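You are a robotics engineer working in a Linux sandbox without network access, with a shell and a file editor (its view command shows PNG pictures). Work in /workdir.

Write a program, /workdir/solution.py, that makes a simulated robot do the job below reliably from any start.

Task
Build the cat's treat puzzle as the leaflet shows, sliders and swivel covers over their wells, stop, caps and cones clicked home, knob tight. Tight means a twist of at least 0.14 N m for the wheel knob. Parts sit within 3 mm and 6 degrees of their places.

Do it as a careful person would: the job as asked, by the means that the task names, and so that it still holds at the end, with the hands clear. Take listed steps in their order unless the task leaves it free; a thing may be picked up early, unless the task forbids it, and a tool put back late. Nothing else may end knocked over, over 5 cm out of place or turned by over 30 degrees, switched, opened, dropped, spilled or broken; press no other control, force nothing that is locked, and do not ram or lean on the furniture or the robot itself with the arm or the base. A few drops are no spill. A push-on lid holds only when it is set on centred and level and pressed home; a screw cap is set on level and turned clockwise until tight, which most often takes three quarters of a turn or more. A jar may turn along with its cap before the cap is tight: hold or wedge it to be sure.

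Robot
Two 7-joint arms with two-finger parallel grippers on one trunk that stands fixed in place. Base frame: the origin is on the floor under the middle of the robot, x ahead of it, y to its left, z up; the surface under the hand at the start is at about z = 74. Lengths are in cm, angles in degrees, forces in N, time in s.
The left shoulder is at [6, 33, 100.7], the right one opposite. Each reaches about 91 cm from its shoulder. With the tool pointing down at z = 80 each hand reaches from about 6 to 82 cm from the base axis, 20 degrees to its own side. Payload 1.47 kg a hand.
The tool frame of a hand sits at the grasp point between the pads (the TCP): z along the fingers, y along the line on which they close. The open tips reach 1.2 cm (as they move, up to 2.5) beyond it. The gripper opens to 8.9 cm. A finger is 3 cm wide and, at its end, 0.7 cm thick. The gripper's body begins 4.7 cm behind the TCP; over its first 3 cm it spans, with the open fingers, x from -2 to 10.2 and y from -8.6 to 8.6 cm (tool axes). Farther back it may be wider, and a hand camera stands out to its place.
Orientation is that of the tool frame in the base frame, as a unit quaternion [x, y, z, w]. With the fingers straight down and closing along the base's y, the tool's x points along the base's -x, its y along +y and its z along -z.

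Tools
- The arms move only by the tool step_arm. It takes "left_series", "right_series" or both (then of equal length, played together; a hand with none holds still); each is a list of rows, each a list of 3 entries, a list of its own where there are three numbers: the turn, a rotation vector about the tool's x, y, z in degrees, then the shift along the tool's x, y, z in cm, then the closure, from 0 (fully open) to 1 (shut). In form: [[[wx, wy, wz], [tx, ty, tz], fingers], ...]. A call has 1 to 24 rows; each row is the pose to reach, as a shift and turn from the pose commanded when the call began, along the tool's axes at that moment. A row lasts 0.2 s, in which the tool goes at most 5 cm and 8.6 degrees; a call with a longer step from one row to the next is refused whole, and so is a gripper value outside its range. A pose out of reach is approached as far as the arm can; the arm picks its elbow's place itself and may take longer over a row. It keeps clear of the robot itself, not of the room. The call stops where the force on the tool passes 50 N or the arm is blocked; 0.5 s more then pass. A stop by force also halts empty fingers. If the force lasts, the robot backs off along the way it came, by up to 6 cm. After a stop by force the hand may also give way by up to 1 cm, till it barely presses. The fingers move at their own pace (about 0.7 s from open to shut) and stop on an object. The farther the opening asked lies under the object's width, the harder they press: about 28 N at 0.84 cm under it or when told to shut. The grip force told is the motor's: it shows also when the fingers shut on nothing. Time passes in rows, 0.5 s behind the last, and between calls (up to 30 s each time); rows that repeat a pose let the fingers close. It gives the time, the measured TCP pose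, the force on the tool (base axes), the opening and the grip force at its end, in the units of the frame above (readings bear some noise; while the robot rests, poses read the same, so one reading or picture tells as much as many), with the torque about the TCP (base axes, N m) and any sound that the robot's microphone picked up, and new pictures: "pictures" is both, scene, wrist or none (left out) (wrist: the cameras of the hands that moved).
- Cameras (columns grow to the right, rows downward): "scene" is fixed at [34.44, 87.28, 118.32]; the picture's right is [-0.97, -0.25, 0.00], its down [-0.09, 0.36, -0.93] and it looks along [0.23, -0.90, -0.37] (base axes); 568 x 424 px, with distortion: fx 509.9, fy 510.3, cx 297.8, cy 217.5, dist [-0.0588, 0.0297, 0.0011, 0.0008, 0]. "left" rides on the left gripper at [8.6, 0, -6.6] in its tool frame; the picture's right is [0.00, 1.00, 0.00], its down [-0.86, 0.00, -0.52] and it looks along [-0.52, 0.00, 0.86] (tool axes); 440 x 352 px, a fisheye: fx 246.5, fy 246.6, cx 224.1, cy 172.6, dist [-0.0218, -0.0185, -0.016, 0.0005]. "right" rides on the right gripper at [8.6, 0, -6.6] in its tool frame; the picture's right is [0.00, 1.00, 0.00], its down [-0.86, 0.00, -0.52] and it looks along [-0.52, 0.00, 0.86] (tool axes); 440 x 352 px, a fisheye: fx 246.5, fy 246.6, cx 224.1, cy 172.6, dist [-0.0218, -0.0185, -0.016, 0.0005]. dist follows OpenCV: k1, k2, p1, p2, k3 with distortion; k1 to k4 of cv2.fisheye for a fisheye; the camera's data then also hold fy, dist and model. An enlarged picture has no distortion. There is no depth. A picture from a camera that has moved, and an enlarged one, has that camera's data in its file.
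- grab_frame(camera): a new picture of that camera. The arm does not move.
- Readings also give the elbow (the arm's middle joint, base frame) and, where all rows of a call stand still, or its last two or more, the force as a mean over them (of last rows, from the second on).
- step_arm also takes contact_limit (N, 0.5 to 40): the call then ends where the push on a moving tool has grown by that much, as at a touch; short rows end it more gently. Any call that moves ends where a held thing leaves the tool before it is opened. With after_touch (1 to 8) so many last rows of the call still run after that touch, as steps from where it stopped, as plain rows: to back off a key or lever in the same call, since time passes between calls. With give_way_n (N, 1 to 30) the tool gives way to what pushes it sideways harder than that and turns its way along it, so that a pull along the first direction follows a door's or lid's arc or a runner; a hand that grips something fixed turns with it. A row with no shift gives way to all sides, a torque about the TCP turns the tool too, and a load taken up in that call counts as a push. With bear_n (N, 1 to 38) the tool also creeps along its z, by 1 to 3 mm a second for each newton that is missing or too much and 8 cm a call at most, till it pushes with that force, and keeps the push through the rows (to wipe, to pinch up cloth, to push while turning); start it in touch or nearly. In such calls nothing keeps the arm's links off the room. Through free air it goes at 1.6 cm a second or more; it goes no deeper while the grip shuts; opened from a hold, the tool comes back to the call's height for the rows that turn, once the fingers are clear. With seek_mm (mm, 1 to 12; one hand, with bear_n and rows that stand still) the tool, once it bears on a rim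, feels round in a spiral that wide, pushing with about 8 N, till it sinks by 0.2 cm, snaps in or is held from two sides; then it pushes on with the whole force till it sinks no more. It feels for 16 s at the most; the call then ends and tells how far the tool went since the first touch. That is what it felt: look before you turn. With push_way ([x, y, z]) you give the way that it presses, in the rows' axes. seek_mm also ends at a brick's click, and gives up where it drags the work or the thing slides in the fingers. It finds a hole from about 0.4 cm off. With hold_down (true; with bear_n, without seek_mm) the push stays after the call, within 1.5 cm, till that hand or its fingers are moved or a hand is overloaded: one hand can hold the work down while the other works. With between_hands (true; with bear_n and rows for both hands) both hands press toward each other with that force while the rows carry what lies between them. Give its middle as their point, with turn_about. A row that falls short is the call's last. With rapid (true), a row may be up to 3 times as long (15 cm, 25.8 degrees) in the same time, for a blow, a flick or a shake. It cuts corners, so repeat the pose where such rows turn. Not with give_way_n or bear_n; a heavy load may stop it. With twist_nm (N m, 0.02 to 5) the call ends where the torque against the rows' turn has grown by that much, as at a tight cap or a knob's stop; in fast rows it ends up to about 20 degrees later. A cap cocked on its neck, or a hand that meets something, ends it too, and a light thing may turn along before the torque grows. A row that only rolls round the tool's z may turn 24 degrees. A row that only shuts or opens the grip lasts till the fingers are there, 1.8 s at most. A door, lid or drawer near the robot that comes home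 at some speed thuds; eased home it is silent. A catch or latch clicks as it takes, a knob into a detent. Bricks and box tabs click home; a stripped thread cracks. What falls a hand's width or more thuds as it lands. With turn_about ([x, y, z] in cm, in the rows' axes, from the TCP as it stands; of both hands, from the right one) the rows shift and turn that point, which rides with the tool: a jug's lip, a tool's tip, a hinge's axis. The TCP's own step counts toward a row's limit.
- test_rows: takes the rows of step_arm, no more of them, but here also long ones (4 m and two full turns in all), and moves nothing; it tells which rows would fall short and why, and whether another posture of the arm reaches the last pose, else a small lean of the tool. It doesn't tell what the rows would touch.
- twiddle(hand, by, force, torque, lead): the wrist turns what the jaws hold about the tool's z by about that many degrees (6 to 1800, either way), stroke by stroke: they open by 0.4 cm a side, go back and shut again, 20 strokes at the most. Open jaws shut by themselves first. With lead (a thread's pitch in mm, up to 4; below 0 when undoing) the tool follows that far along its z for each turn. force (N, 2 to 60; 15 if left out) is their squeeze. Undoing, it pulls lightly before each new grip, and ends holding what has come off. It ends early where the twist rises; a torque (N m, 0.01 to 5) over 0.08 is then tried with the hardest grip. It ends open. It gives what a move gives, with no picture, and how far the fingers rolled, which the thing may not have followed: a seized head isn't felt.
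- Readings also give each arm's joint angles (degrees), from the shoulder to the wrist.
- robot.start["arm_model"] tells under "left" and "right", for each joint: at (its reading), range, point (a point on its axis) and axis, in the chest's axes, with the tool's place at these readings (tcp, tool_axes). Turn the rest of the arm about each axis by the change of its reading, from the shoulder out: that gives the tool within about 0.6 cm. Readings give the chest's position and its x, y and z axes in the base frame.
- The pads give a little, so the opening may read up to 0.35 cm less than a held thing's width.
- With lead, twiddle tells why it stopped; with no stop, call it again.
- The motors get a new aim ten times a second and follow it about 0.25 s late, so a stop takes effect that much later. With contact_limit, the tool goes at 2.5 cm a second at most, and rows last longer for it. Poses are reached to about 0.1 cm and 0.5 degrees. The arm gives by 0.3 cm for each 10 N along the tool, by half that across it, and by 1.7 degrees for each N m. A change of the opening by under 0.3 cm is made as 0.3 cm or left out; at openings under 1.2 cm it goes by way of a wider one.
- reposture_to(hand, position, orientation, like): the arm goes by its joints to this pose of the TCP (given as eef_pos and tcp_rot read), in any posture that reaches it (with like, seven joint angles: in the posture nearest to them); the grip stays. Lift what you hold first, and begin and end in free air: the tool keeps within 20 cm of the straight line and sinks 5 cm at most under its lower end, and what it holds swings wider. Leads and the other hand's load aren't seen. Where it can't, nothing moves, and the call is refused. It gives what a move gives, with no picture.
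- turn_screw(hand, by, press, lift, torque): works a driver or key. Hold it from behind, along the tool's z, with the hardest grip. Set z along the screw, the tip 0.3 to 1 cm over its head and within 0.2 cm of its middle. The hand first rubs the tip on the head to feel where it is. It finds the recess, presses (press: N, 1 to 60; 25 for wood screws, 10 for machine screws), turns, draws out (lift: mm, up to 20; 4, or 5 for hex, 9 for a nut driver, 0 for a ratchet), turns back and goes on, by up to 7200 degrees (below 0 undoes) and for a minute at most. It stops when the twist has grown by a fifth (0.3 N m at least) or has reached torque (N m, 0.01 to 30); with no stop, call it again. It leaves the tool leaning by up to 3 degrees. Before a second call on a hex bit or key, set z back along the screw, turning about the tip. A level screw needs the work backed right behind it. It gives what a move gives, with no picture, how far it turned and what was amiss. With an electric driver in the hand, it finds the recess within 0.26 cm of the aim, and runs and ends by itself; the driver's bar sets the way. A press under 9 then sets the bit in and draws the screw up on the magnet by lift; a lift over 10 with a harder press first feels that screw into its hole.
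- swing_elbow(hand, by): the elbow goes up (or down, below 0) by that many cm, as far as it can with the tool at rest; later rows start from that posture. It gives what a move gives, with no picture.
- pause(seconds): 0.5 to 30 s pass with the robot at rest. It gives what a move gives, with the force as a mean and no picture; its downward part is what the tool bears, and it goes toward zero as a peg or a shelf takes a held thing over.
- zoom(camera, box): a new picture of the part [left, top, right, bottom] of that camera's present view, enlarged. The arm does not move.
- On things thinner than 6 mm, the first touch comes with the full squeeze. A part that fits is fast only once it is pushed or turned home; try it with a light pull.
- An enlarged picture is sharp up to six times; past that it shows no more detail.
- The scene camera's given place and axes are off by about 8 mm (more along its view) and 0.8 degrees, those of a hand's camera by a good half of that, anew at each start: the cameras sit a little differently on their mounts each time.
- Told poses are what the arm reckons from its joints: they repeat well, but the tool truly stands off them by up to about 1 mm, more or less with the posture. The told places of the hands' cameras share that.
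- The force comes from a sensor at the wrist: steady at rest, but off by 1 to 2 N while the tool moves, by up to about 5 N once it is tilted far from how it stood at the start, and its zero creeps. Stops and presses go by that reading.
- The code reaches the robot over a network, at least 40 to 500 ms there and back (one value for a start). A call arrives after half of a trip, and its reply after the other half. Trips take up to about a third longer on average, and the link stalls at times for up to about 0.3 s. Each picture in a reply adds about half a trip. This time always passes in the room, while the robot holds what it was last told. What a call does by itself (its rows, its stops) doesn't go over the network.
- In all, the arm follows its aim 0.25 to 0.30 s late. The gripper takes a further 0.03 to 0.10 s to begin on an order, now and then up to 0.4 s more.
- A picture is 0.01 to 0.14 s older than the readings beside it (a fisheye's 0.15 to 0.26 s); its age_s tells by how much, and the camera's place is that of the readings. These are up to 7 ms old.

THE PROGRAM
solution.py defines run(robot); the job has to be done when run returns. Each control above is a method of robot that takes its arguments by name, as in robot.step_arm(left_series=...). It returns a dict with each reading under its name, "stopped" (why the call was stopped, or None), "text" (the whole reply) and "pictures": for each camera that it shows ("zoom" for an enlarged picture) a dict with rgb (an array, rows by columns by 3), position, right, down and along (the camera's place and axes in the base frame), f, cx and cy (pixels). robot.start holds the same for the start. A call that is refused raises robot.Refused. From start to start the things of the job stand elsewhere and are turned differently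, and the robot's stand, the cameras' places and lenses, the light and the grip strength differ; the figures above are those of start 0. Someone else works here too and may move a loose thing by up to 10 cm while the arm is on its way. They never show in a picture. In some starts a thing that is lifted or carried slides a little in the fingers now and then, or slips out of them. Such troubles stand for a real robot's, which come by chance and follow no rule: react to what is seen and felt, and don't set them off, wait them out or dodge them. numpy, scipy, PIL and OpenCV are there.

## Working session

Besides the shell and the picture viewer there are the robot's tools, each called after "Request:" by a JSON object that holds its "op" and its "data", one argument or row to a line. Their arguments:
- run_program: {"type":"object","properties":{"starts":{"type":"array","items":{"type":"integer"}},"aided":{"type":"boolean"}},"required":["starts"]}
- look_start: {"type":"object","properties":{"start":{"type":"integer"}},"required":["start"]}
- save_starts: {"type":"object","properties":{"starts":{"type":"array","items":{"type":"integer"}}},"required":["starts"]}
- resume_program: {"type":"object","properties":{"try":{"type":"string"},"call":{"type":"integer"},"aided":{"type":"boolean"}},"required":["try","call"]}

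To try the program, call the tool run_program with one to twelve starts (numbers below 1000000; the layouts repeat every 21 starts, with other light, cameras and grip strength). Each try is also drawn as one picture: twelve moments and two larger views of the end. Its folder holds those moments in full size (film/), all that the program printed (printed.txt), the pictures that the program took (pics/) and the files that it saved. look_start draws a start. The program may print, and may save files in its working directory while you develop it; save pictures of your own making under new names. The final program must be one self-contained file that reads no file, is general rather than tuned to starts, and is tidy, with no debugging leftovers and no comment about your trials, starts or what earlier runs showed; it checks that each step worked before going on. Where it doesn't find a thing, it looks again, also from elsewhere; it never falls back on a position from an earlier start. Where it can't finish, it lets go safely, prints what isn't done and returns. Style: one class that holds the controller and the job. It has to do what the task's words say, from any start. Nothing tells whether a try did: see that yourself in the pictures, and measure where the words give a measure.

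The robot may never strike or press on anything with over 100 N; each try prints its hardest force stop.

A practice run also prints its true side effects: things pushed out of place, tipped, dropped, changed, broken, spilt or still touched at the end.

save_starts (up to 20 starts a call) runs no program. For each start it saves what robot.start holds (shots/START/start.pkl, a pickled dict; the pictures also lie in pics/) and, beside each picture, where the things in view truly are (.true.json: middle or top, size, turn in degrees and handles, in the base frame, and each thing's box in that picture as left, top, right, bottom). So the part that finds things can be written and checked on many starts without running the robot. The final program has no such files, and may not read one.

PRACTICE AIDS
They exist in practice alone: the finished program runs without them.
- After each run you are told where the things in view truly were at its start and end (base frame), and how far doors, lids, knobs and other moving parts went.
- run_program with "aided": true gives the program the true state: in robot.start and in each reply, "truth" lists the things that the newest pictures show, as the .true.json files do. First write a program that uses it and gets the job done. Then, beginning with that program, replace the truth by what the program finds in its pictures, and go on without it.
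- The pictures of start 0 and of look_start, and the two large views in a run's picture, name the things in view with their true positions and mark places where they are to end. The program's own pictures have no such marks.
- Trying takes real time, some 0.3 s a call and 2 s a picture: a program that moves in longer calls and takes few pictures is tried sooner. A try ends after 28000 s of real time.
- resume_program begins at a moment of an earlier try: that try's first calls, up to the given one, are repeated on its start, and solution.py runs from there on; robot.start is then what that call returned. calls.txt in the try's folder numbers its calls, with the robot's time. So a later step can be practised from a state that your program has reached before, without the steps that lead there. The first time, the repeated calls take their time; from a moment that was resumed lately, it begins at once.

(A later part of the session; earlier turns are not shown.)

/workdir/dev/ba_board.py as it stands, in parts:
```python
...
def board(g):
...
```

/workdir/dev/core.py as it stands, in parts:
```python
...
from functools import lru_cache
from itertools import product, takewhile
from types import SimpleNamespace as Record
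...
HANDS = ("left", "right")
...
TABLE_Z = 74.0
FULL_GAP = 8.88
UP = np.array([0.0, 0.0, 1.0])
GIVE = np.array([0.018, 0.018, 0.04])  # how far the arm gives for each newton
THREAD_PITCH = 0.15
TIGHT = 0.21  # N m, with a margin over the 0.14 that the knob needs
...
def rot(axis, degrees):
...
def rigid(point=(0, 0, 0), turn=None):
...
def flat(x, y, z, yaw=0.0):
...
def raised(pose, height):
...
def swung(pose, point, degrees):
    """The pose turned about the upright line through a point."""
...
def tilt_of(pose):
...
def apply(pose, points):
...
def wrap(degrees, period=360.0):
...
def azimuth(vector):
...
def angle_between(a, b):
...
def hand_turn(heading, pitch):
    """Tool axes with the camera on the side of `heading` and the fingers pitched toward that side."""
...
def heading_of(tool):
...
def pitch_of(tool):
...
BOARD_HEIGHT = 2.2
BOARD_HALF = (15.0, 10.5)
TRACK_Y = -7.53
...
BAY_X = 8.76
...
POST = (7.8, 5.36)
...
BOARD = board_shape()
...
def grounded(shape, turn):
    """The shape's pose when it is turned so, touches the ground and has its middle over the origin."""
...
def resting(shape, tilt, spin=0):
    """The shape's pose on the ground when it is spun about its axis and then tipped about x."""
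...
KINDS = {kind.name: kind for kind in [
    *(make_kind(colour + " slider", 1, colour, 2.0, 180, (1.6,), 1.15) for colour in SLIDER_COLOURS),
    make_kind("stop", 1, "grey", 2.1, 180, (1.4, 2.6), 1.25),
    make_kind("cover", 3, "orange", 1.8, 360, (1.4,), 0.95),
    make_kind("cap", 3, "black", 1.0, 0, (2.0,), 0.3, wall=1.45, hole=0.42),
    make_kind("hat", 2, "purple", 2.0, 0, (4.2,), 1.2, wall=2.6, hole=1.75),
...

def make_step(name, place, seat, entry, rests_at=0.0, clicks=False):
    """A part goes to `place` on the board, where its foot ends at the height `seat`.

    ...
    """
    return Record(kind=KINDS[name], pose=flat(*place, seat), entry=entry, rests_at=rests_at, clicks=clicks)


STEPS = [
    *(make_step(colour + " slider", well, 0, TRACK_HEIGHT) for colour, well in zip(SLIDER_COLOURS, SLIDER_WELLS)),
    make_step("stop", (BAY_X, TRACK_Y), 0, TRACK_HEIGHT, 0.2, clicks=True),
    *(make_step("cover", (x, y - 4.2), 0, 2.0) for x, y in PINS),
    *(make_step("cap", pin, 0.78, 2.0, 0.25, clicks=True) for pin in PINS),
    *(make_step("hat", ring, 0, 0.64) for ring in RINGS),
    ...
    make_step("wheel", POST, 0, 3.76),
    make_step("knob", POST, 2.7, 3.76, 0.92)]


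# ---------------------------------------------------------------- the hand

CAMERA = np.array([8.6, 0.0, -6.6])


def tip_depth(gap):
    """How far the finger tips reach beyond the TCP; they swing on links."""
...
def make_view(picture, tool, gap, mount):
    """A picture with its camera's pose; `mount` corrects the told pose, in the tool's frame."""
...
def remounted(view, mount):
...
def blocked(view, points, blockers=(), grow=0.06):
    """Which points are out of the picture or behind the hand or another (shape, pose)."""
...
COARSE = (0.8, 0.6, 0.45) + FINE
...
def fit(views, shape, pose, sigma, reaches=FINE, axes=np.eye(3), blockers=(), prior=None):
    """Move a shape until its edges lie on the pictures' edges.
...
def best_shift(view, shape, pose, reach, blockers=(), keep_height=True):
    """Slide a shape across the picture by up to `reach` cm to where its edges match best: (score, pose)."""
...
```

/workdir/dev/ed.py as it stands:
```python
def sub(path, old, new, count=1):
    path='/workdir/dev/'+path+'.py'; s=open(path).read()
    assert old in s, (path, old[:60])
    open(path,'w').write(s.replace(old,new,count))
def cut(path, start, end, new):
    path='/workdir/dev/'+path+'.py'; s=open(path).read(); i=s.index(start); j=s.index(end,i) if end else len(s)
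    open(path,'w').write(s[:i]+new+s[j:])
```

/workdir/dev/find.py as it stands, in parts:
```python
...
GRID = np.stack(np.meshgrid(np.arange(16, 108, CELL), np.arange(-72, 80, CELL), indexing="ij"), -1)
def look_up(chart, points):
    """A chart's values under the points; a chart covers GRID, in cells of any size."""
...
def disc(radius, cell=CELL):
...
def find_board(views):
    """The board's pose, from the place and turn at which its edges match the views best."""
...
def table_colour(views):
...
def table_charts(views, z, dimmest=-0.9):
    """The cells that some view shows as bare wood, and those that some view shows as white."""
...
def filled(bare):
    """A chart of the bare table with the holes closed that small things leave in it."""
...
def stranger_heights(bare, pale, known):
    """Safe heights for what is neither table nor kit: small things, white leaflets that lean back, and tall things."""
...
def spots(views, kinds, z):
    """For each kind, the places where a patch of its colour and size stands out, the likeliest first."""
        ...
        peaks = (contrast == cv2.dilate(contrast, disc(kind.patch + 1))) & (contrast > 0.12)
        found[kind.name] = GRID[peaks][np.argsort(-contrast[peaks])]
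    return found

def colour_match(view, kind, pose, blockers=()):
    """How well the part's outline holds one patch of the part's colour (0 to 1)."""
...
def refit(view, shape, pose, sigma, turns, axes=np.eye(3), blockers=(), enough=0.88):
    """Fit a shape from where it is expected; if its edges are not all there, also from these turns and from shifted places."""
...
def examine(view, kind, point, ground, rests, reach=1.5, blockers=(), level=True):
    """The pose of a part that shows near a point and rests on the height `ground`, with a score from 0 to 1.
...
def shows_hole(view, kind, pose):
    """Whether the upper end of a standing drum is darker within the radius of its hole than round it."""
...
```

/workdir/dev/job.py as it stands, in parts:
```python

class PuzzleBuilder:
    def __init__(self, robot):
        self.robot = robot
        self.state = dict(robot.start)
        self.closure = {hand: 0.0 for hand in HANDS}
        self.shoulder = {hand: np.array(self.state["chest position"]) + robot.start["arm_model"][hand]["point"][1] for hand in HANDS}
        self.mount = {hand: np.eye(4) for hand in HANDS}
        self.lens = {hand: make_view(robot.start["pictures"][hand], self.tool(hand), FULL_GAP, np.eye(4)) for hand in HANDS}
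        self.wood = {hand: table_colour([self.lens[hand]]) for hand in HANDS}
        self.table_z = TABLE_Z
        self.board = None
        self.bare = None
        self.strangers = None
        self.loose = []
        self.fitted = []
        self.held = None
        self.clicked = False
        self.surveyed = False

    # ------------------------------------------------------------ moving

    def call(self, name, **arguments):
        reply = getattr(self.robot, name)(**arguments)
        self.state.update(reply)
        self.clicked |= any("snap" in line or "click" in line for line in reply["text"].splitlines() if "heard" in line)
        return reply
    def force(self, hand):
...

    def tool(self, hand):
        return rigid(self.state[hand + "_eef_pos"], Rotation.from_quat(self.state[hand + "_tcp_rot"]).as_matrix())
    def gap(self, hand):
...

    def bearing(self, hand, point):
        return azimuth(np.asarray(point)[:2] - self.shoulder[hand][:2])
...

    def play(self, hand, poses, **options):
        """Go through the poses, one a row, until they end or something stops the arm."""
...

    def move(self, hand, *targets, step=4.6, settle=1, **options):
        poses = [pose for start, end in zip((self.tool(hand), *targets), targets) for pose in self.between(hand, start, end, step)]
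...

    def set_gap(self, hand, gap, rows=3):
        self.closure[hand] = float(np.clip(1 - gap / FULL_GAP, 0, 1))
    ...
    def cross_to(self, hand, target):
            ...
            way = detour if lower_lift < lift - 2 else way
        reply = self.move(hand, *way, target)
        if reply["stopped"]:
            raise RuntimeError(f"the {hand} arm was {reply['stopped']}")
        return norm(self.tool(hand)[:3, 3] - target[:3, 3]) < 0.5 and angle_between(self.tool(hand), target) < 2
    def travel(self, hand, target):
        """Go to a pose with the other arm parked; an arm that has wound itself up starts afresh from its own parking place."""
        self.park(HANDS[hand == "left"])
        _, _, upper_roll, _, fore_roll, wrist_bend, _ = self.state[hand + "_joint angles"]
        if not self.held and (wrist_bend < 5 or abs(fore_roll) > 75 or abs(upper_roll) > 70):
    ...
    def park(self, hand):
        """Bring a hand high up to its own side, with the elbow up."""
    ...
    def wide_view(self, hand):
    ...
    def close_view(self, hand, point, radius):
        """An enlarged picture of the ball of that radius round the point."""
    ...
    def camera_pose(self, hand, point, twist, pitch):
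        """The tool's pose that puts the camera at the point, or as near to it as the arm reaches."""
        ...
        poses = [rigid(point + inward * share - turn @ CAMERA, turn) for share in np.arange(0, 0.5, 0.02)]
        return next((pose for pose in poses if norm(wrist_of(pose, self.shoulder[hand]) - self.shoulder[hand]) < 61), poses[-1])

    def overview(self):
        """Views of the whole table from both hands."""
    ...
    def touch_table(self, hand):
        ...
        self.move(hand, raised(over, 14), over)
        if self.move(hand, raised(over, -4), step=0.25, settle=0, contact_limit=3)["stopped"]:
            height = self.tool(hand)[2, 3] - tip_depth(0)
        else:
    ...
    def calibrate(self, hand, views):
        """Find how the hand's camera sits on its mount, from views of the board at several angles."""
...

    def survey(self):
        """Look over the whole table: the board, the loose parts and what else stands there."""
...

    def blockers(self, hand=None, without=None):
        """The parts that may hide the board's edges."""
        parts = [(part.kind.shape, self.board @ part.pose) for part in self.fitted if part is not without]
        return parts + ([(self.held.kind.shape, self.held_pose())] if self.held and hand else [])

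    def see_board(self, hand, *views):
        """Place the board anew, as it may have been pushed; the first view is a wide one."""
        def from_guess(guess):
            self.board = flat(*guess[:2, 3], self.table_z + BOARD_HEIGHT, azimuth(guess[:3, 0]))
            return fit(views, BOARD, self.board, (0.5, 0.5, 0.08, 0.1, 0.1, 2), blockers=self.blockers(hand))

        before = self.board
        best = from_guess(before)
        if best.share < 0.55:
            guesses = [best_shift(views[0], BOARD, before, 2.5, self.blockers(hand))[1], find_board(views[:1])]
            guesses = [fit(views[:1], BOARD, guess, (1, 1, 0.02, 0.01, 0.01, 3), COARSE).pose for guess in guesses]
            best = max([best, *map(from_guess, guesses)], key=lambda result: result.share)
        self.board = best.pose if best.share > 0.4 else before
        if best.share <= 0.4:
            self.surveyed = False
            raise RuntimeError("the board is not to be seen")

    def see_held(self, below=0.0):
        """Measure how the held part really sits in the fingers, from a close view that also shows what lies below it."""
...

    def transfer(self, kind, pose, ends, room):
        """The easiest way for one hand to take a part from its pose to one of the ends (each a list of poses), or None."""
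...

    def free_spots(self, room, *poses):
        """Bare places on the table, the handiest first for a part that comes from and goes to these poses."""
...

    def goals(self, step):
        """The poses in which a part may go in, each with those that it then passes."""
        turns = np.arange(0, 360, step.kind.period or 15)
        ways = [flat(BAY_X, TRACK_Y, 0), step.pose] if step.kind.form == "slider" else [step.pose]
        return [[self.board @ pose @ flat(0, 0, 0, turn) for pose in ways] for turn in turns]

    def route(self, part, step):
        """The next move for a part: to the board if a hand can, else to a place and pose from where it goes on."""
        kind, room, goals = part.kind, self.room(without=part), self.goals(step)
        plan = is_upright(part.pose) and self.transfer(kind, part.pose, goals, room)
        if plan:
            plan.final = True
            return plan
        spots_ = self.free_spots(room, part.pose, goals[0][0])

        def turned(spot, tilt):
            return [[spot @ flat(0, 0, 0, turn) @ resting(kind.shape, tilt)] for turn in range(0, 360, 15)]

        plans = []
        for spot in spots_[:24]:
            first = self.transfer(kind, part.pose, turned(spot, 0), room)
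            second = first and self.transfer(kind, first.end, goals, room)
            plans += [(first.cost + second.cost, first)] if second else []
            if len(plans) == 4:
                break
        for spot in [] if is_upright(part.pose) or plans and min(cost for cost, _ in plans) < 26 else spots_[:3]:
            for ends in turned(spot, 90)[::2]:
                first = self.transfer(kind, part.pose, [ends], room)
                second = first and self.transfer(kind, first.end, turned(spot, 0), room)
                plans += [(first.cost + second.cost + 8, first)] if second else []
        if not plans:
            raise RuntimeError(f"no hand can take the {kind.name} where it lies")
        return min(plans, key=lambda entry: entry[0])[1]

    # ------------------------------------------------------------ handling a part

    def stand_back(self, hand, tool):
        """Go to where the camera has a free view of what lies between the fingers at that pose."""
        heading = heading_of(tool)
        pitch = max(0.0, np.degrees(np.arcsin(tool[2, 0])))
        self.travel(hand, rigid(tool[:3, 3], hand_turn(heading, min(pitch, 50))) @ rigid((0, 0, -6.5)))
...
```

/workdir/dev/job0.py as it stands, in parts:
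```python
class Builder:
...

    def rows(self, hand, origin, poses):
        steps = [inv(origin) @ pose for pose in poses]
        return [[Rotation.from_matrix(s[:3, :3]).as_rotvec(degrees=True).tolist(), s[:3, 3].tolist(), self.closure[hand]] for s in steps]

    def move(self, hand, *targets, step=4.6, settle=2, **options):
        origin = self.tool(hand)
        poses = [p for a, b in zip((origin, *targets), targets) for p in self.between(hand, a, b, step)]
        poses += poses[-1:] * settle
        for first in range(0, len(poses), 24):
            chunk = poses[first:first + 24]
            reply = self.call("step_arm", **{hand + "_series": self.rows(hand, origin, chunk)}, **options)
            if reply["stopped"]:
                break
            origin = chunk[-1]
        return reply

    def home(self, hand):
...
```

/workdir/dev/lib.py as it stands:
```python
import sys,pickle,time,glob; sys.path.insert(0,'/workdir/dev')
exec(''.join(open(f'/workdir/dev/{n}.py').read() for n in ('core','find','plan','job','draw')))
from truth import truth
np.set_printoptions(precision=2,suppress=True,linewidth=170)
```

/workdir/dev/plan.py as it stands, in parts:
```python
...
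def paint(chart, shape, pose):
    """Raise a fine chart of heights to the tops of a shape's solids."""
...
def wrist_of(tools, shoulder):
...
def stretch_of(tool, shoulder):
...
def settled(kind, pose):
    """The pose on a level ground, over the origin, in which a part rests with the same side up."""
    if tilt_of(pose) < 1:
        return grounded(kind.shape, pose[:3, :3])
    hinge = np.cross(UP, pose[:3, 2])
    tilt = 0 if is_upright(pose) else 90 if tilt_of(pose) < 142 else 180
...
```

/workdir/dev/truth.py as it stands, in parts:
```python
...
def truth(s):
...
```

```bash
cd /workdir; python3 - <<'E'
exec(open('/workdir/dev/ed.py').read())
sub('plan','''    if tilt_of(pose) < 1:
        return grounded(kind.shape, pose[:3, :3])
''','')
cut('job','class PuzzleBuilder:','    # ------------------------------------------------------------ moving','''class PuzzleBuilder:
    """The controller and the job. A step that meets with trouble raises RuntimeError and is begun anew."""

    def __init__(self, robot):
        self.robot = robot
        self.state = dict(robot.start)
        self.closure = {hand: 0.0 for hand in HANDS}
        self.shoulder = {hand: np.array(self.state["chest position"]) + robot.start["arm_model"][hand]["point"][1] for hand in HANDS}
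        self.mount = {hand: np.eye(4) for hand in HANDS}
        self.lens = {hand: make_view(robot.start["pictures"][hand], self.tool(hand), FULL_GAP, np.eye(4)) for hand in HANDS}
        self.wood = {hand: table_colour([self.lens[hand]]) for hand in HANDS}
        self.table_z = TABLE_Z
        self.board = None  # its pose
        self.bare = None  # chart of the table top
        self.strangers = None  # chart of the heights of all that is not part of the kit
        self.loose = []  # parts with their poses in the base frame
        self.fitted = []  # parts with their poses on the board
        self.held = None  # the part in a hand, with its pose in the tool's frame
        self.missing = None  # a part that is not where it was last known to be
        self.ghosts = []  # supposed parts that a close look did not bear out
        self.aim = None  # the hand at work and the pose that it last made for
        self.bad_aims = []  # those of this step that led to trouble
        self.clicked = False

''')
sub('job','''    def tool(self, hand):''','''    def torque(self, hand, point):
        """The torque on the tool about a point (N m)."""
        return self.state[hand + "_torque"] + np.cross(self.tool(hand)[:3, 3] - point, self.force(hand)) / 100

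    def tool(self, hand):''')
sub('job','''    def bearing(self''','''    def nearest_hand(self, point):
        return min(HANDS, key=lambda hand: norm(point - self.shoulder[hand]))

    def bearing(self''')
cut('job','    def play(self','    def move(self','''    def rows(self, hand, origin, poses):
        steps = [inv(origin) @ pose for pose in poses]
        return [[Rotation.from_matrix(step[:3, :3]).as_rotvec(degrees=True).tolist(), step[:3, 3].tolist(), self.closure[hand]] for step in steps]

    def play(self, hand, poses, **options):
        """Go through the poses, one a row, until they end or something stops the arm; give why it stopped, if it did."""
        origin = self.tool(hand)
        for first in range(0, len(poses), 24):
            batch = poses[first:first + 24]
            stopped = self.call("step_arm", **{hand + "_series": self.rows(hand, origin, batch)}, **options)["stopped"]
            if stopped:
                return stopped
            origin = batch[-1]
        return None

''')
sub('job','''    def set_gap(self''','''    def shift(self, hand, way, **options):
        return self.move(hand, rigid(way) @ self.tool(hand), settle=0, **options)

    def swing(self, hand, point, degrees, way, **options):
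        """Turn the tool about the upright line through a point while it shifts."""
        count = 1 + int(max(abs(degrees) / 7.5, norm(way) / 0.5))
        return self.play(hand, [rigid(way * t) @ swung(self.tool(hand), point, degrees * t) for t in np.arange(1, count + 1) / count], **options)

    def set_gap(self''')
sub('job','''        reply = self.move(hand, *way, target)
        if reply["stopped"]:
            raise RuntimeError(f"the {hand} arm was {reply['stopped']}")''','''        stopped = self.move(hand, *way, target)
        if stopped:
            raise RuntimeError(f"the {hand} arm was {stopped}")''')
sub('job','''        self.park(HANDS[hand == "left"])
        _, _, upper''','''        self.aim = Record(hand=hand, tool=target)
        self.park(HANDS[hand == "left"])
        _, _, upper''')
sub('job','''norm(wrist_of(pose, self.shoulder[hand]) - self.shoulder[hand]) < 61)''','''stretch_of(pose, self.shoulder[hand]) < 61)''')
sub('job','''contact_limit=3)["stopped"]:
            height''','''contact_limit=3):
            height''')
cut('job','    def survey(self','    def blockers(self','''    def survey(self, sought=None):
        """Look over the whole table: the board, the loose parts and what else stands there."""
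        views = self.overview()
        every = views["left"] + views["right"]
        self.board = raised(find_board(every), self.table_z - TABLE_Z)
        if self.strangers is None:
            self.bare, _ = table_charts(every, self.table_z)
            heights = []
            for hand in HANDS[::-1]:
                self.park(HANDS[hand == "left"])
                heights.append(self.calibrate(hand, views[hand]))
            self.table_z = np.mean(heights)
            every = [remounted(view, self.mount[hand]) for hand in HANDS for view in views[hand]]
        self.take_stock(every, sought)

    def under_board(self):
        return np.uint8(paint(np.zeros(FINE_SIZE), BOARD, self.board)[::2, ::2] > 0)

    def take_stock(self, views, sought):
        """Chart the table anew; parts of the kind that is `sought` may have tumbled."""
        self.board = fit(views, BOARD, self.board, (1, 1, 0.02, 0.01, 0.01, 2), COARSE, blockers=self.blockers()).pose
        bare, pale = table_charts(views, self.table_z)
        self.bare = filled(bare | cv2.dilate(self.under_board(), disc(1.5)))
        found = spots(views, KINDS.values(), self.table_z)
        free = self.bare & (1 - self.under_board())
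        self.loose = []
        self.add_parts([part for name, points in found.items()
                        for part in self.sight(views, KINDS[name], points[look_up(free, points) > 0], tumbled=False)])
        if sought:
            self.seek(views, sought, self.bare)
        known = paint(np.zeros(FINE_SIZE), BOARD, self.board)
        for part in self.loose:
            paint(known, part.kind.shape, part.pose)
        self.strangers = self.table_z + stranger_heights(bare, pale, cv2.dilate(np.uint8(known[::2, ::2] > 0), disc(2)))

    def make_out(self, view, kind, point, tumbled, reach=1.5):
        """The pose of a loose part that shows near a point; one that has `tumbled` may lie any way, also on the board."""
        blockers = [(BOARD, self.board), *self.blockers()]
        best = examine(view, kind, point, self.table_z, kind.rests if tumbled else kind.usual, reach, blockers)
        by_board = (np.abs(apply(inv(self.board), point)[:2]) < np.add(BOARD_HALF, 2 + reach)).all()
        tries = [(self.board[2, 3], True), (self.board[2, 3] + 0.4, False)] * bool(by_board) + [(self.table_z + 0.4, False)]
        for ground, level in tries if tumbled else []:
            if best.score < 0.8:
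                other = examine(view, kind, point, ground, kind.rests + kind.leans * (not level), reach, blockers, level)
                best = other if other.score > best.score + 0.06 * (not level) else best
        return Record(kind=kind, pose=best.pose, score=best.score)

    def sight(self, views, kind, points, tumbled, reach=1.5):
        """What the two nearest views show of a part of this kind at each of the first few points."""
        parts = []
        for point in points[:kind.count + 3]:
            near = sorted((view for view in views if not blocked(view, point[None], grow=0.3)[0]), key=lambda view: norm(view.camera[:3, 3] - point))
            parts += [self.make_out(view, kind, point, tumbled, reach) for view in near[:2]]
        return parts

    def known_parts(self):
        return self.loose + [Record(kind=part.kind, pose=self.board @ part.pose) for part in self.fitted]

    def add_parts(self, parts, enough=0.5):
        """Take the likeliest of the parts seen for real ones, as long as the kit has more of their kind."""
        for part in sorted(parts, key=lambda part: -part.score):
            known = self.known_parts()
            rivals = [other for other in known if other.kind.colour == part.kind.colour or other.pose[2, 3] < self.board[2, 3] - 0.3]
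            rivals += [ghost for ghost in self.ghosts if ghost.kind is part.kind]
            is_new = all(norm(middle_of(part) - middle_of(other)) > 1.7 for other in rivals)
            if part.score > enough and is_new and sum(other.kind is part.kind for other in known) < part.kind.count:
                self.loose.append(part)

    def is_short_of(self, kind):
        return sum(part.kind is kind for part in self.loose + self.fitted) < kind.count

    def seek(self, views, kind, where, near=None):
        """Find the parts of a kind that are not accounted for, however they lie; one may be `near` a point."""
        on_board = self.under_board()
        taken = [middle_of(part) for part in self.known_parts() if part.kind.colour == kind.colour]
        for ground, chart in ((self.table_z, where & (1 - on_board)), (self.board[2, 3], where & on_board)):
            points = [point for point in spots(views, [kind], ground)[kind.name]
                      if look_up(chart, point) and all(norm((point - other)[:2]) > 1.3 for other in taken)]
            if self.is_short_of(kind):
                self.add_parts(self.sight(views, kind, points, tumbled=True), enough=0.66)
        if near is not None and self.is_short_of(kind):
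            self.add_parts(self.sight(views, kind, [np.r_[near[:2], self.board[2, 3] + 1]], tumbled=True, reach=5), enough=0.6)

    def look_down(self, points, twists):
        """Wide views from high over the points."""
        hand, views = self.nearest_hand(points[0]), []
        self.set_gap(hand, 0, rows=0)
        for point, twist in zip(points, twists):
            pose = self.camera_pose(hand, (np.clip(point[0], 42, 72), point[1], self.table_z + 27), twist, 20)
            self.travel(hand, raised(pose, max(0, 2 - clearance(self.room(), pose, 0, self.shoulder[hand]))))
            views.append(self.wide_view(hand))
        return views

    def look_round(self, kind, point):
        """Look for a missing part near a point, from two sides, and chart the table round it anew if it is there."""
        views, count = self.look_down([point, point], (-40, 40)), len(self.loose)
        bare, _ = table_charts(views, self.table_z, dimmest=-1.5)
        self.seek(views, kind, (self.bare | filled(bare)) & (norm(GRID - point[:2], axis=2) < 25), near=point)
        for part in self.loose[count:]:
            distance = norm(GRID - middle_of(part)[:2], axis=2)
            free = (distance < 8) & (bare > 0) | (distance < kind.shape.radius + 1.5)
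            self.strangers[free.repeat(2, 0).repeat(2, 1)] = self.table_z

    def look_over_board(self):
        """Find the board anew from above, and give the views of its two halves."""
        views = self.look_down([apply(self.board, (x, 0, 0)) for x in (-7, 7)], (0, 0))
        results = [fit(views, BOARD, guess, (1, 1, 0.02, 0.01, 0.01, 3), COARSE) for guess in (self.board, raised(find_board(views), self.table_z - TABLE_Z))]
        best = max(results, key=lambda result: result.share * result.seen)
        if best.share > 0.35:
            self.board = best.pose
        else:
            self.survey()
        return views

''')
cut('job','    def blockers(self','    def see_held','''    def blockers(self, hand=None, without=None):
        """The parts that may hide the board's edges."""
        parts = [(part.kind.shape, self.board @ part.pose) for part in self.fitted if part is not without]
        return parts + ([(self.held.kind.shape, self.held_pose())] if self.held and hand else [])

    def see_board(self, hand, *views):
        """Place the board anew, as it may have been pushed a little; the first view is a wide one."""
        def from_guess(guess):
            self.board = flat(*guess[:2, 3], self.table_z + BOARD_HEIGHT, azimuth(guess[:3, 0]))
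            return fit(views, BOARD, self.board, (0.5, 0.5, 0.08, 0.1, 0.1, 2), blockers=self.blockers(hand))

        before = self.board
        best = from_guess(before)
        if best.share < 0.6:
            guesses = [best_shift(views[0], BOARD, before, 2.5, self.blockers(hand))[1], find_board(views[:1])]
            guesses = [fit(views[:1], BOARD, guess, (1, 1, 0.02, 0.01, 0.01, 3), COARSE).pose for guess in guesses]
            best = max([best, *map(from_guess, guesses)], key=lambda result: result.share)
        if best.share < 0.42 or norm((best.pose - before)[:2, 3]) > 3:
            self.board = before
            raise RuntimeError("the board is not where it was")
        self.board = best.pose

''')
cut('job','    def transfer(self','    def free_spots','''    def effort(self, hand, tools):
        """The arm's strain at tool poses, with a surcharge for a change of hands and near poses that led to trouble."""
        cost = strain(tools, self.shoulder[hand]) + 0.3 * bool(self.aim and self.aim.hand != hand)
        for aim in self.bad_aims:
            apart = norm((tools - aim.tool)[..., :2, 3], axis=-1) ** 2 / 60 + ((tools - aim.tool)[..., :3, :3] ** 2).sum((-1, -2)) / 0.3
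            cost = cost + 4 * np.exp(-apart) * (aim.hand == hand)
        return cost

    def transfer(self, kind, pose, ends, room):
        """The easiest way for one hand to take a part from its pose to one of the ends (each a list of poses), or None."""
        ways, ends = holds(kind, pose, ends[0][0]), np.array(ends)
        if not ways:
            return None
        tools = np.array([way.tool for way in ways])
        blind = {"slider": np.abs(tools[:, 0, 1]), "stop": np.abs(tools[:, 0, 1]), "cover": (1 - tools[:, 1, 0]) / 2}
        own = np.array([way.cost for way in ways]) + 0.8 * blind.get(kind.form, 0)
        costs = np.array([(self.effort(hand, pose @ tools) + own)[:, None] + 1.3 * self.effort(hand, ends @ tools[:, None, None]).max(2)
                          for hand in HANDS])
        can_take = {}
        for index in np.argsort(costs, axis=None)[:np.isfinite(costs).sum()]:
            side, number, end = np.unravel_index(index, costs.shape)
            way, shoulder = ways[number], self.shoulder[HANDS[side]]
            if (side, number) not in can_take:
                can_take[side, number] = clearance(room, pose @ way.tool, way.width + APPROACH_GAP, shoulder) > 0
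            passed = (raised(place, way.fall) @ way.tool for place in ends[end])
            if can_take[side, number] and all(clearance(room, tool, way.width + RELEASE_GAP, shoulder) > 0 for tool in passed):
                return Record(cost=costs[side, number, end], hand=HANDS[side], hold=way.tool, width=way.width,
                              start=pose, end=raised(ends[end][0], way.fall), final=False)
        return None

''')
cut('job','    def goals(self',None,'''    def goals(self, step):
        """The poses in which a part may go in, each with those that it then passes."""
        passed = {"slider": [flat(BAY_X, TRACK_Y, 0), step.pose], "knob": [step.pose @ flat(0, 0, 0, turn) for turn in (0, -22, 22)]}
        return [[self.board @ pose @ flat(0, 0, 0, turn) for pose in passed.get(step.kind.form, [step.pose])]
                for turn in np.arange(0, 360, step.kind.period or 15)]

    def route(self, part, step):
        """The next move for a part: to the board if a hand can, else to a place and pose from where it goes on."""
        kind, room, goals = part.kind, self.room(without=part), self.goals(step)
        plan = is_upright(part.pose) and self.transfer(kind, part.pose, goals, room)
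        if plan:
            plan.final = True
            return plan

        def turned(spot, tilt):
            return [[spot @ flat(0, 0, 0, turn) @ resting(kind.shape, tilt)] for turn in range(0, 360, 15)]

        places, plans, head_down = self.free_spots(room, part.pose, goals[0][0]), [], tilt_of(part.pose) > 142
        for spot in [] if head_down else places[:24]:
            first = self.transfer(kind, part.pose, turned(spot, 0), room)
            second = first and self.transfer(kind, first.end, goals, room)
            plans += [(first.cost + second.cost, first)] if second else []
            if len(plans) == 4:
                break
        starts = [part.pose @ flat(0, 0, 0, spin) for spin in range(0, 360 if head_down else 1, 30)]
        if kind.wall and not is_upright(part.pose) and min([cost for cost, _ in plans], default=np.inf) > 26:
            for spot in places[:3]:
                for ends in turned(spot, 90)[::2]:
                    second = self.transfer(kind, ends[0], turned(spot, 0), room)
                    firsts = [self.transfer(kind, start, [ends], room) for start in starts if second]
                    plans += [(first.cost + second.cost + 8, first) for first in firsts if first]
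        if not plans:
            self.lose(part)
            raise RuntimeError(f"no hand can take the {kind.name} where it lies")
        return min(plans, key=lambda entry: entry[0])[1]

    # ------------------------------------------------------------ handling a part

    def stand_back(self, hand, tool):
        """Go to where the camera has a free view of what lies between the fingers at that pose."""
        turns = [hand_turn(heading_of(tool), np.clip(pitch_of(tool), 0, 50))]
        turns += [hand_turn(self.bearing(hand, tool[:3, 3]), pitch) for pitch in range(0, 51, 10)]
        poses = [rigid(tool[:3, 3], turn) @ rigid((0, 0, -6.5)) for turn in turns]
        self.travel(hand, min(poses, key=lambda pose: max(62.5, stretch_of(pose, self.shoulder[hand]))))

    def inspect(self, hand, part):
        """Measure a loose part's pose from near, and which end of a drum is up."""
        kind, point = part.kind, middle_of(part)
        view = self.close_view(hand, point, kind.shape.radius + 1.2)
        seen = self.make_out(view, kind, point, tumbled=True)
        if seen.score < 0.62:
            self.ghosts.append(part)
            self.lose(part)
            raise RuntimeError(f"the {kind.name} is not where it was")
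        if kind.hole and (shows_hole(view, kind, seen.pose) if is_upright(seen.pose) else seen.pose[:3, 2] @ part.pose[:3, 2] < 0):
            seen.pose = seen.pose @ rigid(UP * kind.height, rot("y", 180))
        part.pose, part.score = seen.pose, seen.score

    def forget(self, part):
        self.loose, self.fitted = ([other for other in parts if other is not part] for parts in (self.loose, self.fitted))

    def lose(self, part):
        """Note that a part has to be looked for, round the place where it was."""
        on_board = any(other is part for other in self.fitted)
        self.missing = Record(kind=part.kind, pose=self.board @ part.pose if on_board else part.pose)
        self.forget(part)

    def grasp(self, part, plan):
        hand, tool = plan.hand, plan.start @ plan.hold
        self.set_gap(hand, plan.width + APPROACH_GAP, rows=0)
        self.travel(hand, raised(tool, 4))
        if self.move(hand, tool, contact_limit=6):
            raise RuntimeError(f"the fingers met something over the {part.kind.name}")
        self.set_gap(hand, 0, rows=4)
        if not -0.45 < self.gap(hand) - plan.width < 0.25:
            raise RuntimeError(f"the fingers did not close on the {part.kind.name}")
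        self.forget(part)
        self.held = Record(kind=part.kind, hand=hand, width=plan.width, pose=inv(plan.hold), lay=plan.start, step=None, zero=None)
        self.clicked = False

    def pick(self, part, step):
        """Take a loose part in the hold that its next move needs, and give the plan for that move."""
        plan = self.route(part, step)
        for _ in range(3):
            hand, tool = plan.hand, plan.start @ plan.hold
            self.set_gap(hand, plan.width + 2 * APPROACH_GAP, rows=0)
            self.stand_back(hand, tool)
            self.inspect(hand, part)
            plan = self.route(part, step)
            if plan.hand == hand and norm((plan.start @ plan.hold - tool)[:3, 3]) < 3.5:
                break
        self.grasp(part, plan)
        self.shift(plan.hand, UP * 1.5, step=0.8)
        self.check_hold()
        return plan

    def check_hold(self):
        if abs(self.gap(self.held.hand) - self.held.width) > 0.6:
            raise RuntimeError(f"the {self.held.kind.name} has slipped from the fingers")

    def held_pose(self):
        return self.tool(self.held.hand) @ self.held.pose

    def push(self):
        """The force on the held part."""
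        return self.force(self.held.hand) - self.held.zero

    def release(self):
        """Open the fingers, note where the part is left, and rise clear."""
        held, pose, self.held = self.held, self.held_pose(), None
        if held.step:
            self.fitted.append(Record(kind=held.kind, pose=inv(self.board) @ pose, step=held.step, hand=held.hand,
                                      hold=inv(held.pose), fast=self.clicked or not held.step.rests_at))
        else:
            self.loose.append(Record(kind=held.kind, pose=pose, score=1.0))
        self.set_gap(held.hand, held.width + RELEASE_GAP)
        self.shift(held.hand, UP * 4, step=1.5)

    def set_down(self, end, by_sight=True):
        """Put the held part on the table, to be taken anew."""
        hand = self.held.hand
        self.travel(hand, raised(end, 3.5) @ inv(self.held.pose))
        self.check_hold()
        if by_sight:
            self.see_held()
        self.move(hand, raised(end, 0.8) @ inv(self.held.pose), settle=0, contact_limit=5)
        self.move(hand, raised(end, -0.6) @ inv(self.held.pose), step=0.15, settle=0, contact_limit=3)
        self.check_hold()
        if (self.held_pose() - end)[2, 3] > 1.2:
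            in_the_way = norm(GRID - end[:2, 3], axis=2).repeat(2, 0).repeat(2, 1) < 4
            self.strangers[in_the_way] = self.strangers[in_the_way].clip(self.table_z + 3, None)
            raise RuntimeError(f"something lies where the {self.held.kind.name} was to be put down")
        self.release()

    def put_aside(self):
        """Put the held part on a free place, the same way up as it lay before."""
        hand, held, room = self.held.hand, self.held, self.room()
        self.shift(hand, UP * 4, step=1.0, contact_limit=15)
        rest = settled(held.kind, held.lay)
        ends = np.array([spot @ flat(0, 0, 0, turn) @ rest for spot in self.free_spots(room, self.tool(hand))[:40] for turn in range(0, 360, 30)])
        costs = self.effort(hand, ends @ inv(held.pose)) + np.arange(len(ends)) / 100
        for end in ends[np.argsort(costs)[:np.isfinite(costs).sum()]]:
            if clearance(room, raised(end, 1) @ inv(held.pose), held.width + RELEASE_GAP, self.shoulder[hand]) > 0:
                return self.set_down(end, by_sight=False)
        raise RuntimeError(f"there is no room to put the {held.kind.name} down")

    # ------------------------------------------------------------ fitting a part

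    def align(self, place, height):
        """Look at the held part and the board, bring the one to that height over a pose on the other, and give by how much it was off."""
        hand, corners = self.held.hand, self.held.kind.shape.corners
        self.check_hold()
        close = self.see_held(height)
        self.see_board(hand, self.wide_view(hand), close)
        goal = self.board @ raised(place, height)
        if clearance(self.room(), self.board @ place @ inv(self.held.pose), self.held.width + RELEASE_GAP, self.shoulder[hand]) < -0.25:
            raise RuntimeError(f"the fingers would be in the way of the {self.held.kind.name}")
        miss = norm((apply(goal, corners) - apply(self.held_pose(), corners))[:, :2], axis=1).max()
        if miss > 1.5:
            self.travel(hand, raised(goal, 1) @ inv(self.held.pose))
        elif self.move(hand, goal @ inv(self.held.pose), contact_limit=8):
            raise RuntimeError(f"something is in the way of the {self.held.kind.name}")
        return miss

    def lower(self, step, place):
        """Lower the held part onto a pose on the board, giving way sideways where it catches.

        Gives whether it went in, and how far beside its middle (along the board's y) it met the board.
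        """
        hand = self.held.hand

        def left():
            return (inv(self.board) @ self.held_pose())[2, 3] - place[2, 3] - step.rests_at

        def roll():
            return self.torque(hand, self.held_pose()[:3, 3]) @ self.board[:3, 0]

        self.held.zero, unloaded = self.force(hand), roll()
        for _ in range(7):
            if self.push()[2] < 1.5:
                self.shift(hand, -UP * (left() + 0.7), step=0.2, contact_limit=4)
                aim = self.tool(hand)[:3, 3]
            self.check_hold()
            if self.push()[2] > step.kind.bears or left() < 0.22 and step.kind.form != "knob":
                break
            way = self.push() * [0.02, 0.02, 0] - UP * 0.2
            self.shift(hand, way)
            aim = aim + way
        beside = 100 * (roll() - unloaded) / max(self.push()[2], 3)
        if norm(self.push()) > 2:
            self.shift(hand, self.tool(hand)[:3, 3] - aim)
        return left() < 0.22, beside

    def insert(self, step, place):
        """Put the held part in at a pose on the board; if it does not go in, try off the rail that it met, or close by."""
        hand, height = self.held.hand, step.entry - place[2, 3] + 0.5
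        self.travel(hand, self.board @ raised(place, height + 1.1) @ inv(self.held.pose))
        self.align(place, height)
        offset = np.zeros(3)
        for next_offset in 0.12 * np.array([(0, 0, 0), (0, 1, 0), (0, -1, 0), (1, 0, 0), (-1, 0, 0), (0, 0, 0)]):
            aim = rigid(offset) @ place
            for _ in range(4):
                if self.align(aim, height) < 0.15:
                    break
            went_in, beside = self.lower(step, aim)
            if went_in:
                self.held.step = step
                return
            on_rail = step.kind.form in ("slider", "stop") and abs(beside) > 1
            offset = np.array([next_offset[0], offset[1] - 0.09 * np.sign(beside), 0]) if on_rail else next_offset
            self.move(hand, self.board @ raised(rigid(offset) @ place, height) @ inv(self.held.pose), step=0.5)
        raise RuntimeError(f"the {step.kind.name} does not go in")

    def grip_anew(self):
        """Let the held part settle on the board, and take it again."""
        self.set_gap(self.held.hand, self.held.width + RELEASE_GAP, rows=2)
        self.held.zero = self.force(self.held.hand)
        self.set_gap(self.held.hand, 0)
        self.check_hold()

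    def guide(self, step):
        """Move the held part along its track or about its pin to its place, flat on the board and giving way where it rubs."""
        hand, goal, slides = self.held.hand, self.board @ step.pose, step.kind.form == "slider"
        along, stuck = self.board[:3, 0] * slides, True
        for _ in range(10):
            if stuck:
                self.grip_anew()
            self.shift(hand, (self.push() - along * (self.push() @ along)) * GIVE - UP * 0.04 * stuck)
            pose = self.held_pose()
            way = along * (along @ (goal - pose)[:3, 3])
            turn = 0 if slides else wrap(azimuth(goal[:3, 0]) - azimuth(pose[:3, 0]))
            share = 1 / max(1, norm(way) / 5.5, abs(turn) / 15)
            stuck = bool(self.swing(hand, apply(pose, step.kind.pivot), turn * share, way * share, contact_limit=4.5))
            if share == 1 and not stuck:
                return
        raise RuntimeError(f"the {step.kind.name} sticks")

    def press(self, part):
        """Press a part from above with the shut finger tips, ever harder and without a sideways push, until it clicks."""
        hand, tool = part.hand, self.board @ part.pose @ part.hold
        over = tip_pose(apply(self.board @ part.step.pose, UP * (part.kind.height + 1)), heading_of(tool), pitch_of(tool), 0, inset=0.1)
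        if norm((self.tool(hand) - over)[:2, 3]) > 2:
            self.travel(hand, raised(over, 3))
        self.shift(hand, UP * max(0, over[2, 3] + 0.5 - self.tool(hand)[2, 3]))
        self.set_gap(hand, 0)
        self.move(hand, over)
        zero, sunk, self.clicked = self.force(hand), np.zeros(3), False
        self.shift(hand, -UP * 1.5, step=0.15, contact_limit=4)
        for _ in range(12):
            push = self.force(hand) - zero
            if self.clicked or push[2] > 45.5:
                break
            way = np.r_[0.025 * push[:2], -min(0.5, (48 - push[2]) / 28)]
            sunk += way
            if self.shift(hand, way, step=0.2):
                sunk[:] = 0
                break
        self.move(hand, rigid(-sunk) @ self.tool(hand), rigid(2 * UP - sunk) @ self.tool(hand), step=0.7)
        part.fast = self.clicked
        if not part.fast:
            raise RuntimeError(f"the {part.kind.name} does not click home")

    def stroke_ends(self, axis):
        """How far the hand can turn the held knob either way."""
        hand, room, start, shoulder = self.held.hand, self.room(), self.tool(self.held.hand), self.shoulder[self.held.hand]

        def is_easy(pose):
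            return strain(pose, shoulder) < 1.5 + 2 * strain(start, shoulder) and clearance(room, raised(pose, -0.9), 4, shoulder) > -0.3

        ends = []
        for way in (1, -1):
            poses = list(takewhile(is_easy, (swung(start, axis, way * angle) for angle in range(6, 73, 6))))
            reply = poses and self.call("test_rows", **{hand + "_series": self.rows(hand, start, poses)})
            ends.append(6 * way * len(poses))
        return ends

    def screw(self):
        """Turn the held knob clockwise about its upright axis, stroke by stroke, until its twist shows that it is tight."""
        hand, centre = self.held.hand, self.held.pose[:3, 3] * [1, 0, 1]

        def axis():
            return apply(self.tool(hand), centre)

        first, last = self.stroke_ends(axis())
        self.held.zero, zero = self.force(hand), self.torque(hand, axis())[2]
        self.shift(hand, -UP * 0.12)
        angle, turned, twists = 0, 0, [0, 0]
        while turned < 9 * 360 and first > last:
            if angle <= last:
                self.set_gap(hand, self.held.width + 1, rows=2)
                self.swing(hand, axis(), first - angle, np.zeros(3))
                angle, self.held.zero, zero = first, self.force(hand), self.torque(hand, axis())[2]
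                self.set_gap(hand, 0)
            turn = min(angle - last, 30 if twists[-1] < 0.07 else max(1.5, 100 * (TIGHT + 0.03 - twists[-1])))
            push = self.push() * [1, 1, 0]
            relief = push * GIVE * max(0, 1 - 2 / (norm(push) + 1e-9))
            self.swing(hand, axis(), -turn, relief - UP * turn * THREAD_PITCH / 360)
            self.check_hold()
            angle, turned = angle - turn, turned + turn
            twists.append(self.torque(hand, axis())[2] - zero)
            if min(twists[-2:]) > TIGHT:
                self.clicked = True
                return
        raise RuntimeError("the knob does not get tight")

    def locate(self, view, part):
        """Measure a fitted part's pose on the board, and tell whether it shows there."""
        blockers = [(BOARD, self.board), *self.blockers(without=part)]
        height = part.step.pose[2, 3] + part.step.rests_at * (not part.fast)
        start = self.board @ flat(*part.pose[:2, 3], height, azimuth(part.pose[:3, 0]))
        sigma = (0.4, 0.4, 0.05 if part.fast else 0.3, 0.5, 0.5, 5)
        result = refit(view, part.kind.shape, start, sigma, [(0, 0, -8), (0, 0, 8)], blockers=blockers, enough=0.7)
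        if result.share > 0.45:
            part.pose = inv(self.board) @ result.pose
        return result.share > 0.45

    def look_at(self, part):
        """Measure a fitted part from near; if it is not there, see whether it has moved along its track or about its pin."""
        hand, kind, goal = part.hand, part.kind, part.step.pose
        self.set_gap(hand, 7, rows=0)
        self.stand_back(hand, self.board @ part.pose @ part.hold)
        close = self.close_view(hand, apply(self.board @ part.pose, kind.shape.centre), kind.shape.radius + 1.5)
        wide = self.wide_view(hand)
        self.see_board(hand, wide, close)
        if self.locate(close, part):
            return
        ways = {"slider": [flat(x, TRACK_Y, 0) for x in np.arange(-12, BAY_X + 0.5, 0.5)],
                "cover": [swung(goal, apply(goal, kind.pivot), turn) for turn in range(0, 360, 8)]}.get(kind.form, [goal])
        matches = [colour_match(wide, kind, self.board @ pose, self.blockers(without=part)) for pose in ways]
        if max(matches) > 0.5:
            part.pose = ways[np.argmax(matches)]
        else:
            self.lose(part)
        raise RuntimeError(f"the {kind.name} is not where it was left")

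    def take_again(self, part):
        """Take hold of a fitted part so that it can be brought to its place or turned."""
        pose = self.board @ part.pose
        ways = min(self.goals(part.step), key=lambda ways: angle_between(ways[0], pose))
        plan = self.transfer(part.kind, pose, [ways[part.kind.form == "slider":]], self.room(without=part))
        if not plan:
            raise RuntimeError(f"no hand can take the {part.kind.name} on the board")
        self.grasp(part, plan)
        self.held.step = part.step

    # ------------------------------------------------------------ the job

    def fetch(self, step):
        """Get a part for the step into a hand, upright and held so that it can go in, and give its pose on the board."""
        kind = step.kind
        for _ in range(8):
            if not any(part.kind is kind for part in self.loose):
                self.survey(sought=kind if self.strangers is not None else None)
            parts = [part for part in self.loose if part.kind is kind]
            if not parts:
                self.ghosts = []
                break
            plan = self.pick(max(parts, key=lambda part: part.score + is_upright(part.pose) + 2 * look_up(self.under_board(), middle_of(part))), step)
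            if plan.final:
                return inv(self.board) @ plan.end
            self.set_down(plan.end)
        raise RuntimeError(f"no {kind.name} could be fetched")

    def fitted_part(self, step):
        return next((part for part in self.fitted if part.step is step), None)

    def finish_held(self, step):
        if step.kind.form == "knob":
            self.screw()
        elif step.kind.form == "slider" or not is_in_place(step, inv(self.board) @ self.held_pose()) and step.kind.form == "cover":
            self.guide(step)
        self.release()

    def carry_out(self, step):
        """Fit a part and make it fast, then look at it and set it right until it sits as it should."""
        if not self.fitted_part(step):
            self.insert(step, self.fetch(step))
            self.finish_held(step)
            if not self.fitted_part(step).fast:
                self.press(self.fitted_part(step))
        for _ in range(4):
            part = self.fitted_part(step)
            self.look_at(part)
            placed = is_in_place(step, part.pose)
            if placed and part.fast:
                return
            if step.kind.form in ("slider", "cover") or placed and step.kind.form == "knob":
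                self.take_again(part)
                self.finish_held(step)
            elif placed:
                self.press(part)
        if step.kind.form not in ("slider", "cover") and not (part.fast and step.rests_at):
            self.lose(part)
        raise RuntimeError(f"the {step.kind.name} is not in its place")

    def let_go(self):
        """Get the hands empty and clear."""
        if self.held:
            self.call("pause", seconds=1)
            if self.held.step:
                self.release()
            elif self.gap(self.held.hand) > 0.3:
                self.put_aside()
            else:
                self.missing, self.held = Record(kind=self.held.kind, pose=self.held_pose()), None
        for hand in HANDS:
            if self.tool(hand)[2, 3] < self.table_z + 9:
                if self.closure[hand] == 1 and self.gap(hand) > 0.3:
                    self.set_gap(hand, self.gap(hand) + RELEASE_GAP)
                self.shift(hand, UP * 4, step=1.5)

    def recover(self, step, thorough):
        """After a trouble, let go and look again at whatever may have changed."""
        self.let_go()
        if self.strangers is None:
            return
        if self.aim and look_up(cv2.dilate(self.under_board(), disc(4)), self.aim.tool[:3, 3]) and not self.missing:
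            self.look_over_board()
        if self.missing:
            self.look_round(self.missing.kind, middle_of(self.missing))
            thorough |= self.is_short_of(self.missing.kind)
            self.missing = None
        if thorough:
            self.survey(sought=step.kind)

    def do(self, step):
        """Carry out one step of the leaflet, beginning anew after each trouble; tell whether it is done."""
        self.bad_aims = []
        for attempt in range(8):
            try:
                if attempt:
                    self.recover(step, thorough=attempt == 4)
                self.carry_out(step)
                return True
            except (RuntimeError, ValueError, self.robot.Refused) as trouble:
                print(f"Trouble with the {step.kind.name}: {trouble}.")
                self.bad_aims += [self.aim] if self.aim else []
        return False

    def review(self):
        """Look over the built puzzle from above, and give the steps whose parts do not show in their places."""
        views = self.look_over_board()
        self.see_board(None, *views)
        parts = map(self.fitted_part, STEPS)
        return [part.step for part in parts if not (self.locate(views[int(part.step.pose[0, 3] > 0)], part) and is_in_place(part.step, part.pose))]

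    def build(self):
        for hand in HANDS:
            self.park(hand)
        undone = list(dropwhile(self.do, STEPS))
        if not undone:
            doubtful = STEPS
            with suppress(RuntimeError, ValueError, self.robot.Refused):
                doubtful = self.review()
            undone = [step for step in doubtful if not self.do(step)]
        with suppress(RuntimeError, ValueError, self.robot.Refused):
            self.let_go()
        for hand in HANDS:
            self.park(hand)
        print("Not done: " + ", ".join(step.kind.name for step in undone) if undone else "The puzzle is built.")
''')
sub('core','from itertools import product, takewhile','from itertools import dropwhile, product, takewhile')
sub('core','''    make_step("knob", POST, 2.7, 3.76, 0.92)]
''','''    make_step("knob", POST, 2.7, 3.76, 0.92)]


def is_in_place(step, pose):
    """Whether a pose on the board is well within what is allowed; parts that slide or swivel can be set more closely."""
    allowed = 0.2 if step.kind.form in ("slider", "cover") else 0.3
    turn = wrap(azimuth(pose[:3, 0]), step.kind.period) if step.kind.period else 0
    return norm((pose - step.pose)[:2, 3]) < allowed and abs(turn) < 3.5
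''')
s=open('/workdir/dev/core.py').read().replace(', clicks=True','').replace(', clicks=False','').replace(', clicks=clicks','')
open('/workdir/dev/core.py','w').write(s)
sub('find','found[kind.name] = GRID[peaks][np.argsort(-contrast[peaks])]','found[kind.name] = np.insert(GRID[peaks][np.argsort(-contrast[peaks])], 2, z + 1, axis=1)')
E
python3 -c "exec(open('/workdir/dev/lib.py').read())"; grep -n '"stopped"' dev/job.py; cat dev/draw.py | cut -c1-180
```

```text
73:            stopped = self.call("step_arm", **{hand + "_series": self.rows(hand, origin, batch)}, **options)["stopped"]
def overlay(view,items,zoom=2,crop=None,blockers=()):
    im=cv2.resize((view.rgb[...,::-1]*255).astype(np.uint8),None,fx=zoom,fy=zoom,interpolation=cv2.INTER_CUBIC)
    for shape,pose,col in items:
        i=visible_edges(view,shape,pose,blockers)
        for u,v in (project(view,apply(pose,shape.points[i]))+.5)*zoom-.5:
            cv2.circle(im,(int(u*16),int(v*16)),10,col,-1,cv2.LINE_AA,4)
    if crop is not None:
        c,r=crop; u,v=((project(view,np.array(c))+.5)*zoom).astype(int)
        im=np.pad(im,((r,r),(r,r),(0,0)))[max(v,0):v+2*r,max(u,0):u+2*r]
    return im
def montage(ims,cols,path='v/a.png',labels=None):
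    H=max(i.shape[0] for i in ims);W=max(i.shape[1] for i in ims)
    M=np.zeros(((len(ims)+cols-1)//cols*H,cols*W,3),np.uint8)
    for k,i in enumerate(ims):
        i=np.ascontiguousarray(i)
        if labels: cv2.putText(i,labels[k],(3,14),0,0.45,(255,255,255),1)
        M[k//cols*H:k//cols*H+i.shape[0],k%cols*W:k%cols*W+i.shape[1]]=i
    cv2.imwrite(path,M)
```

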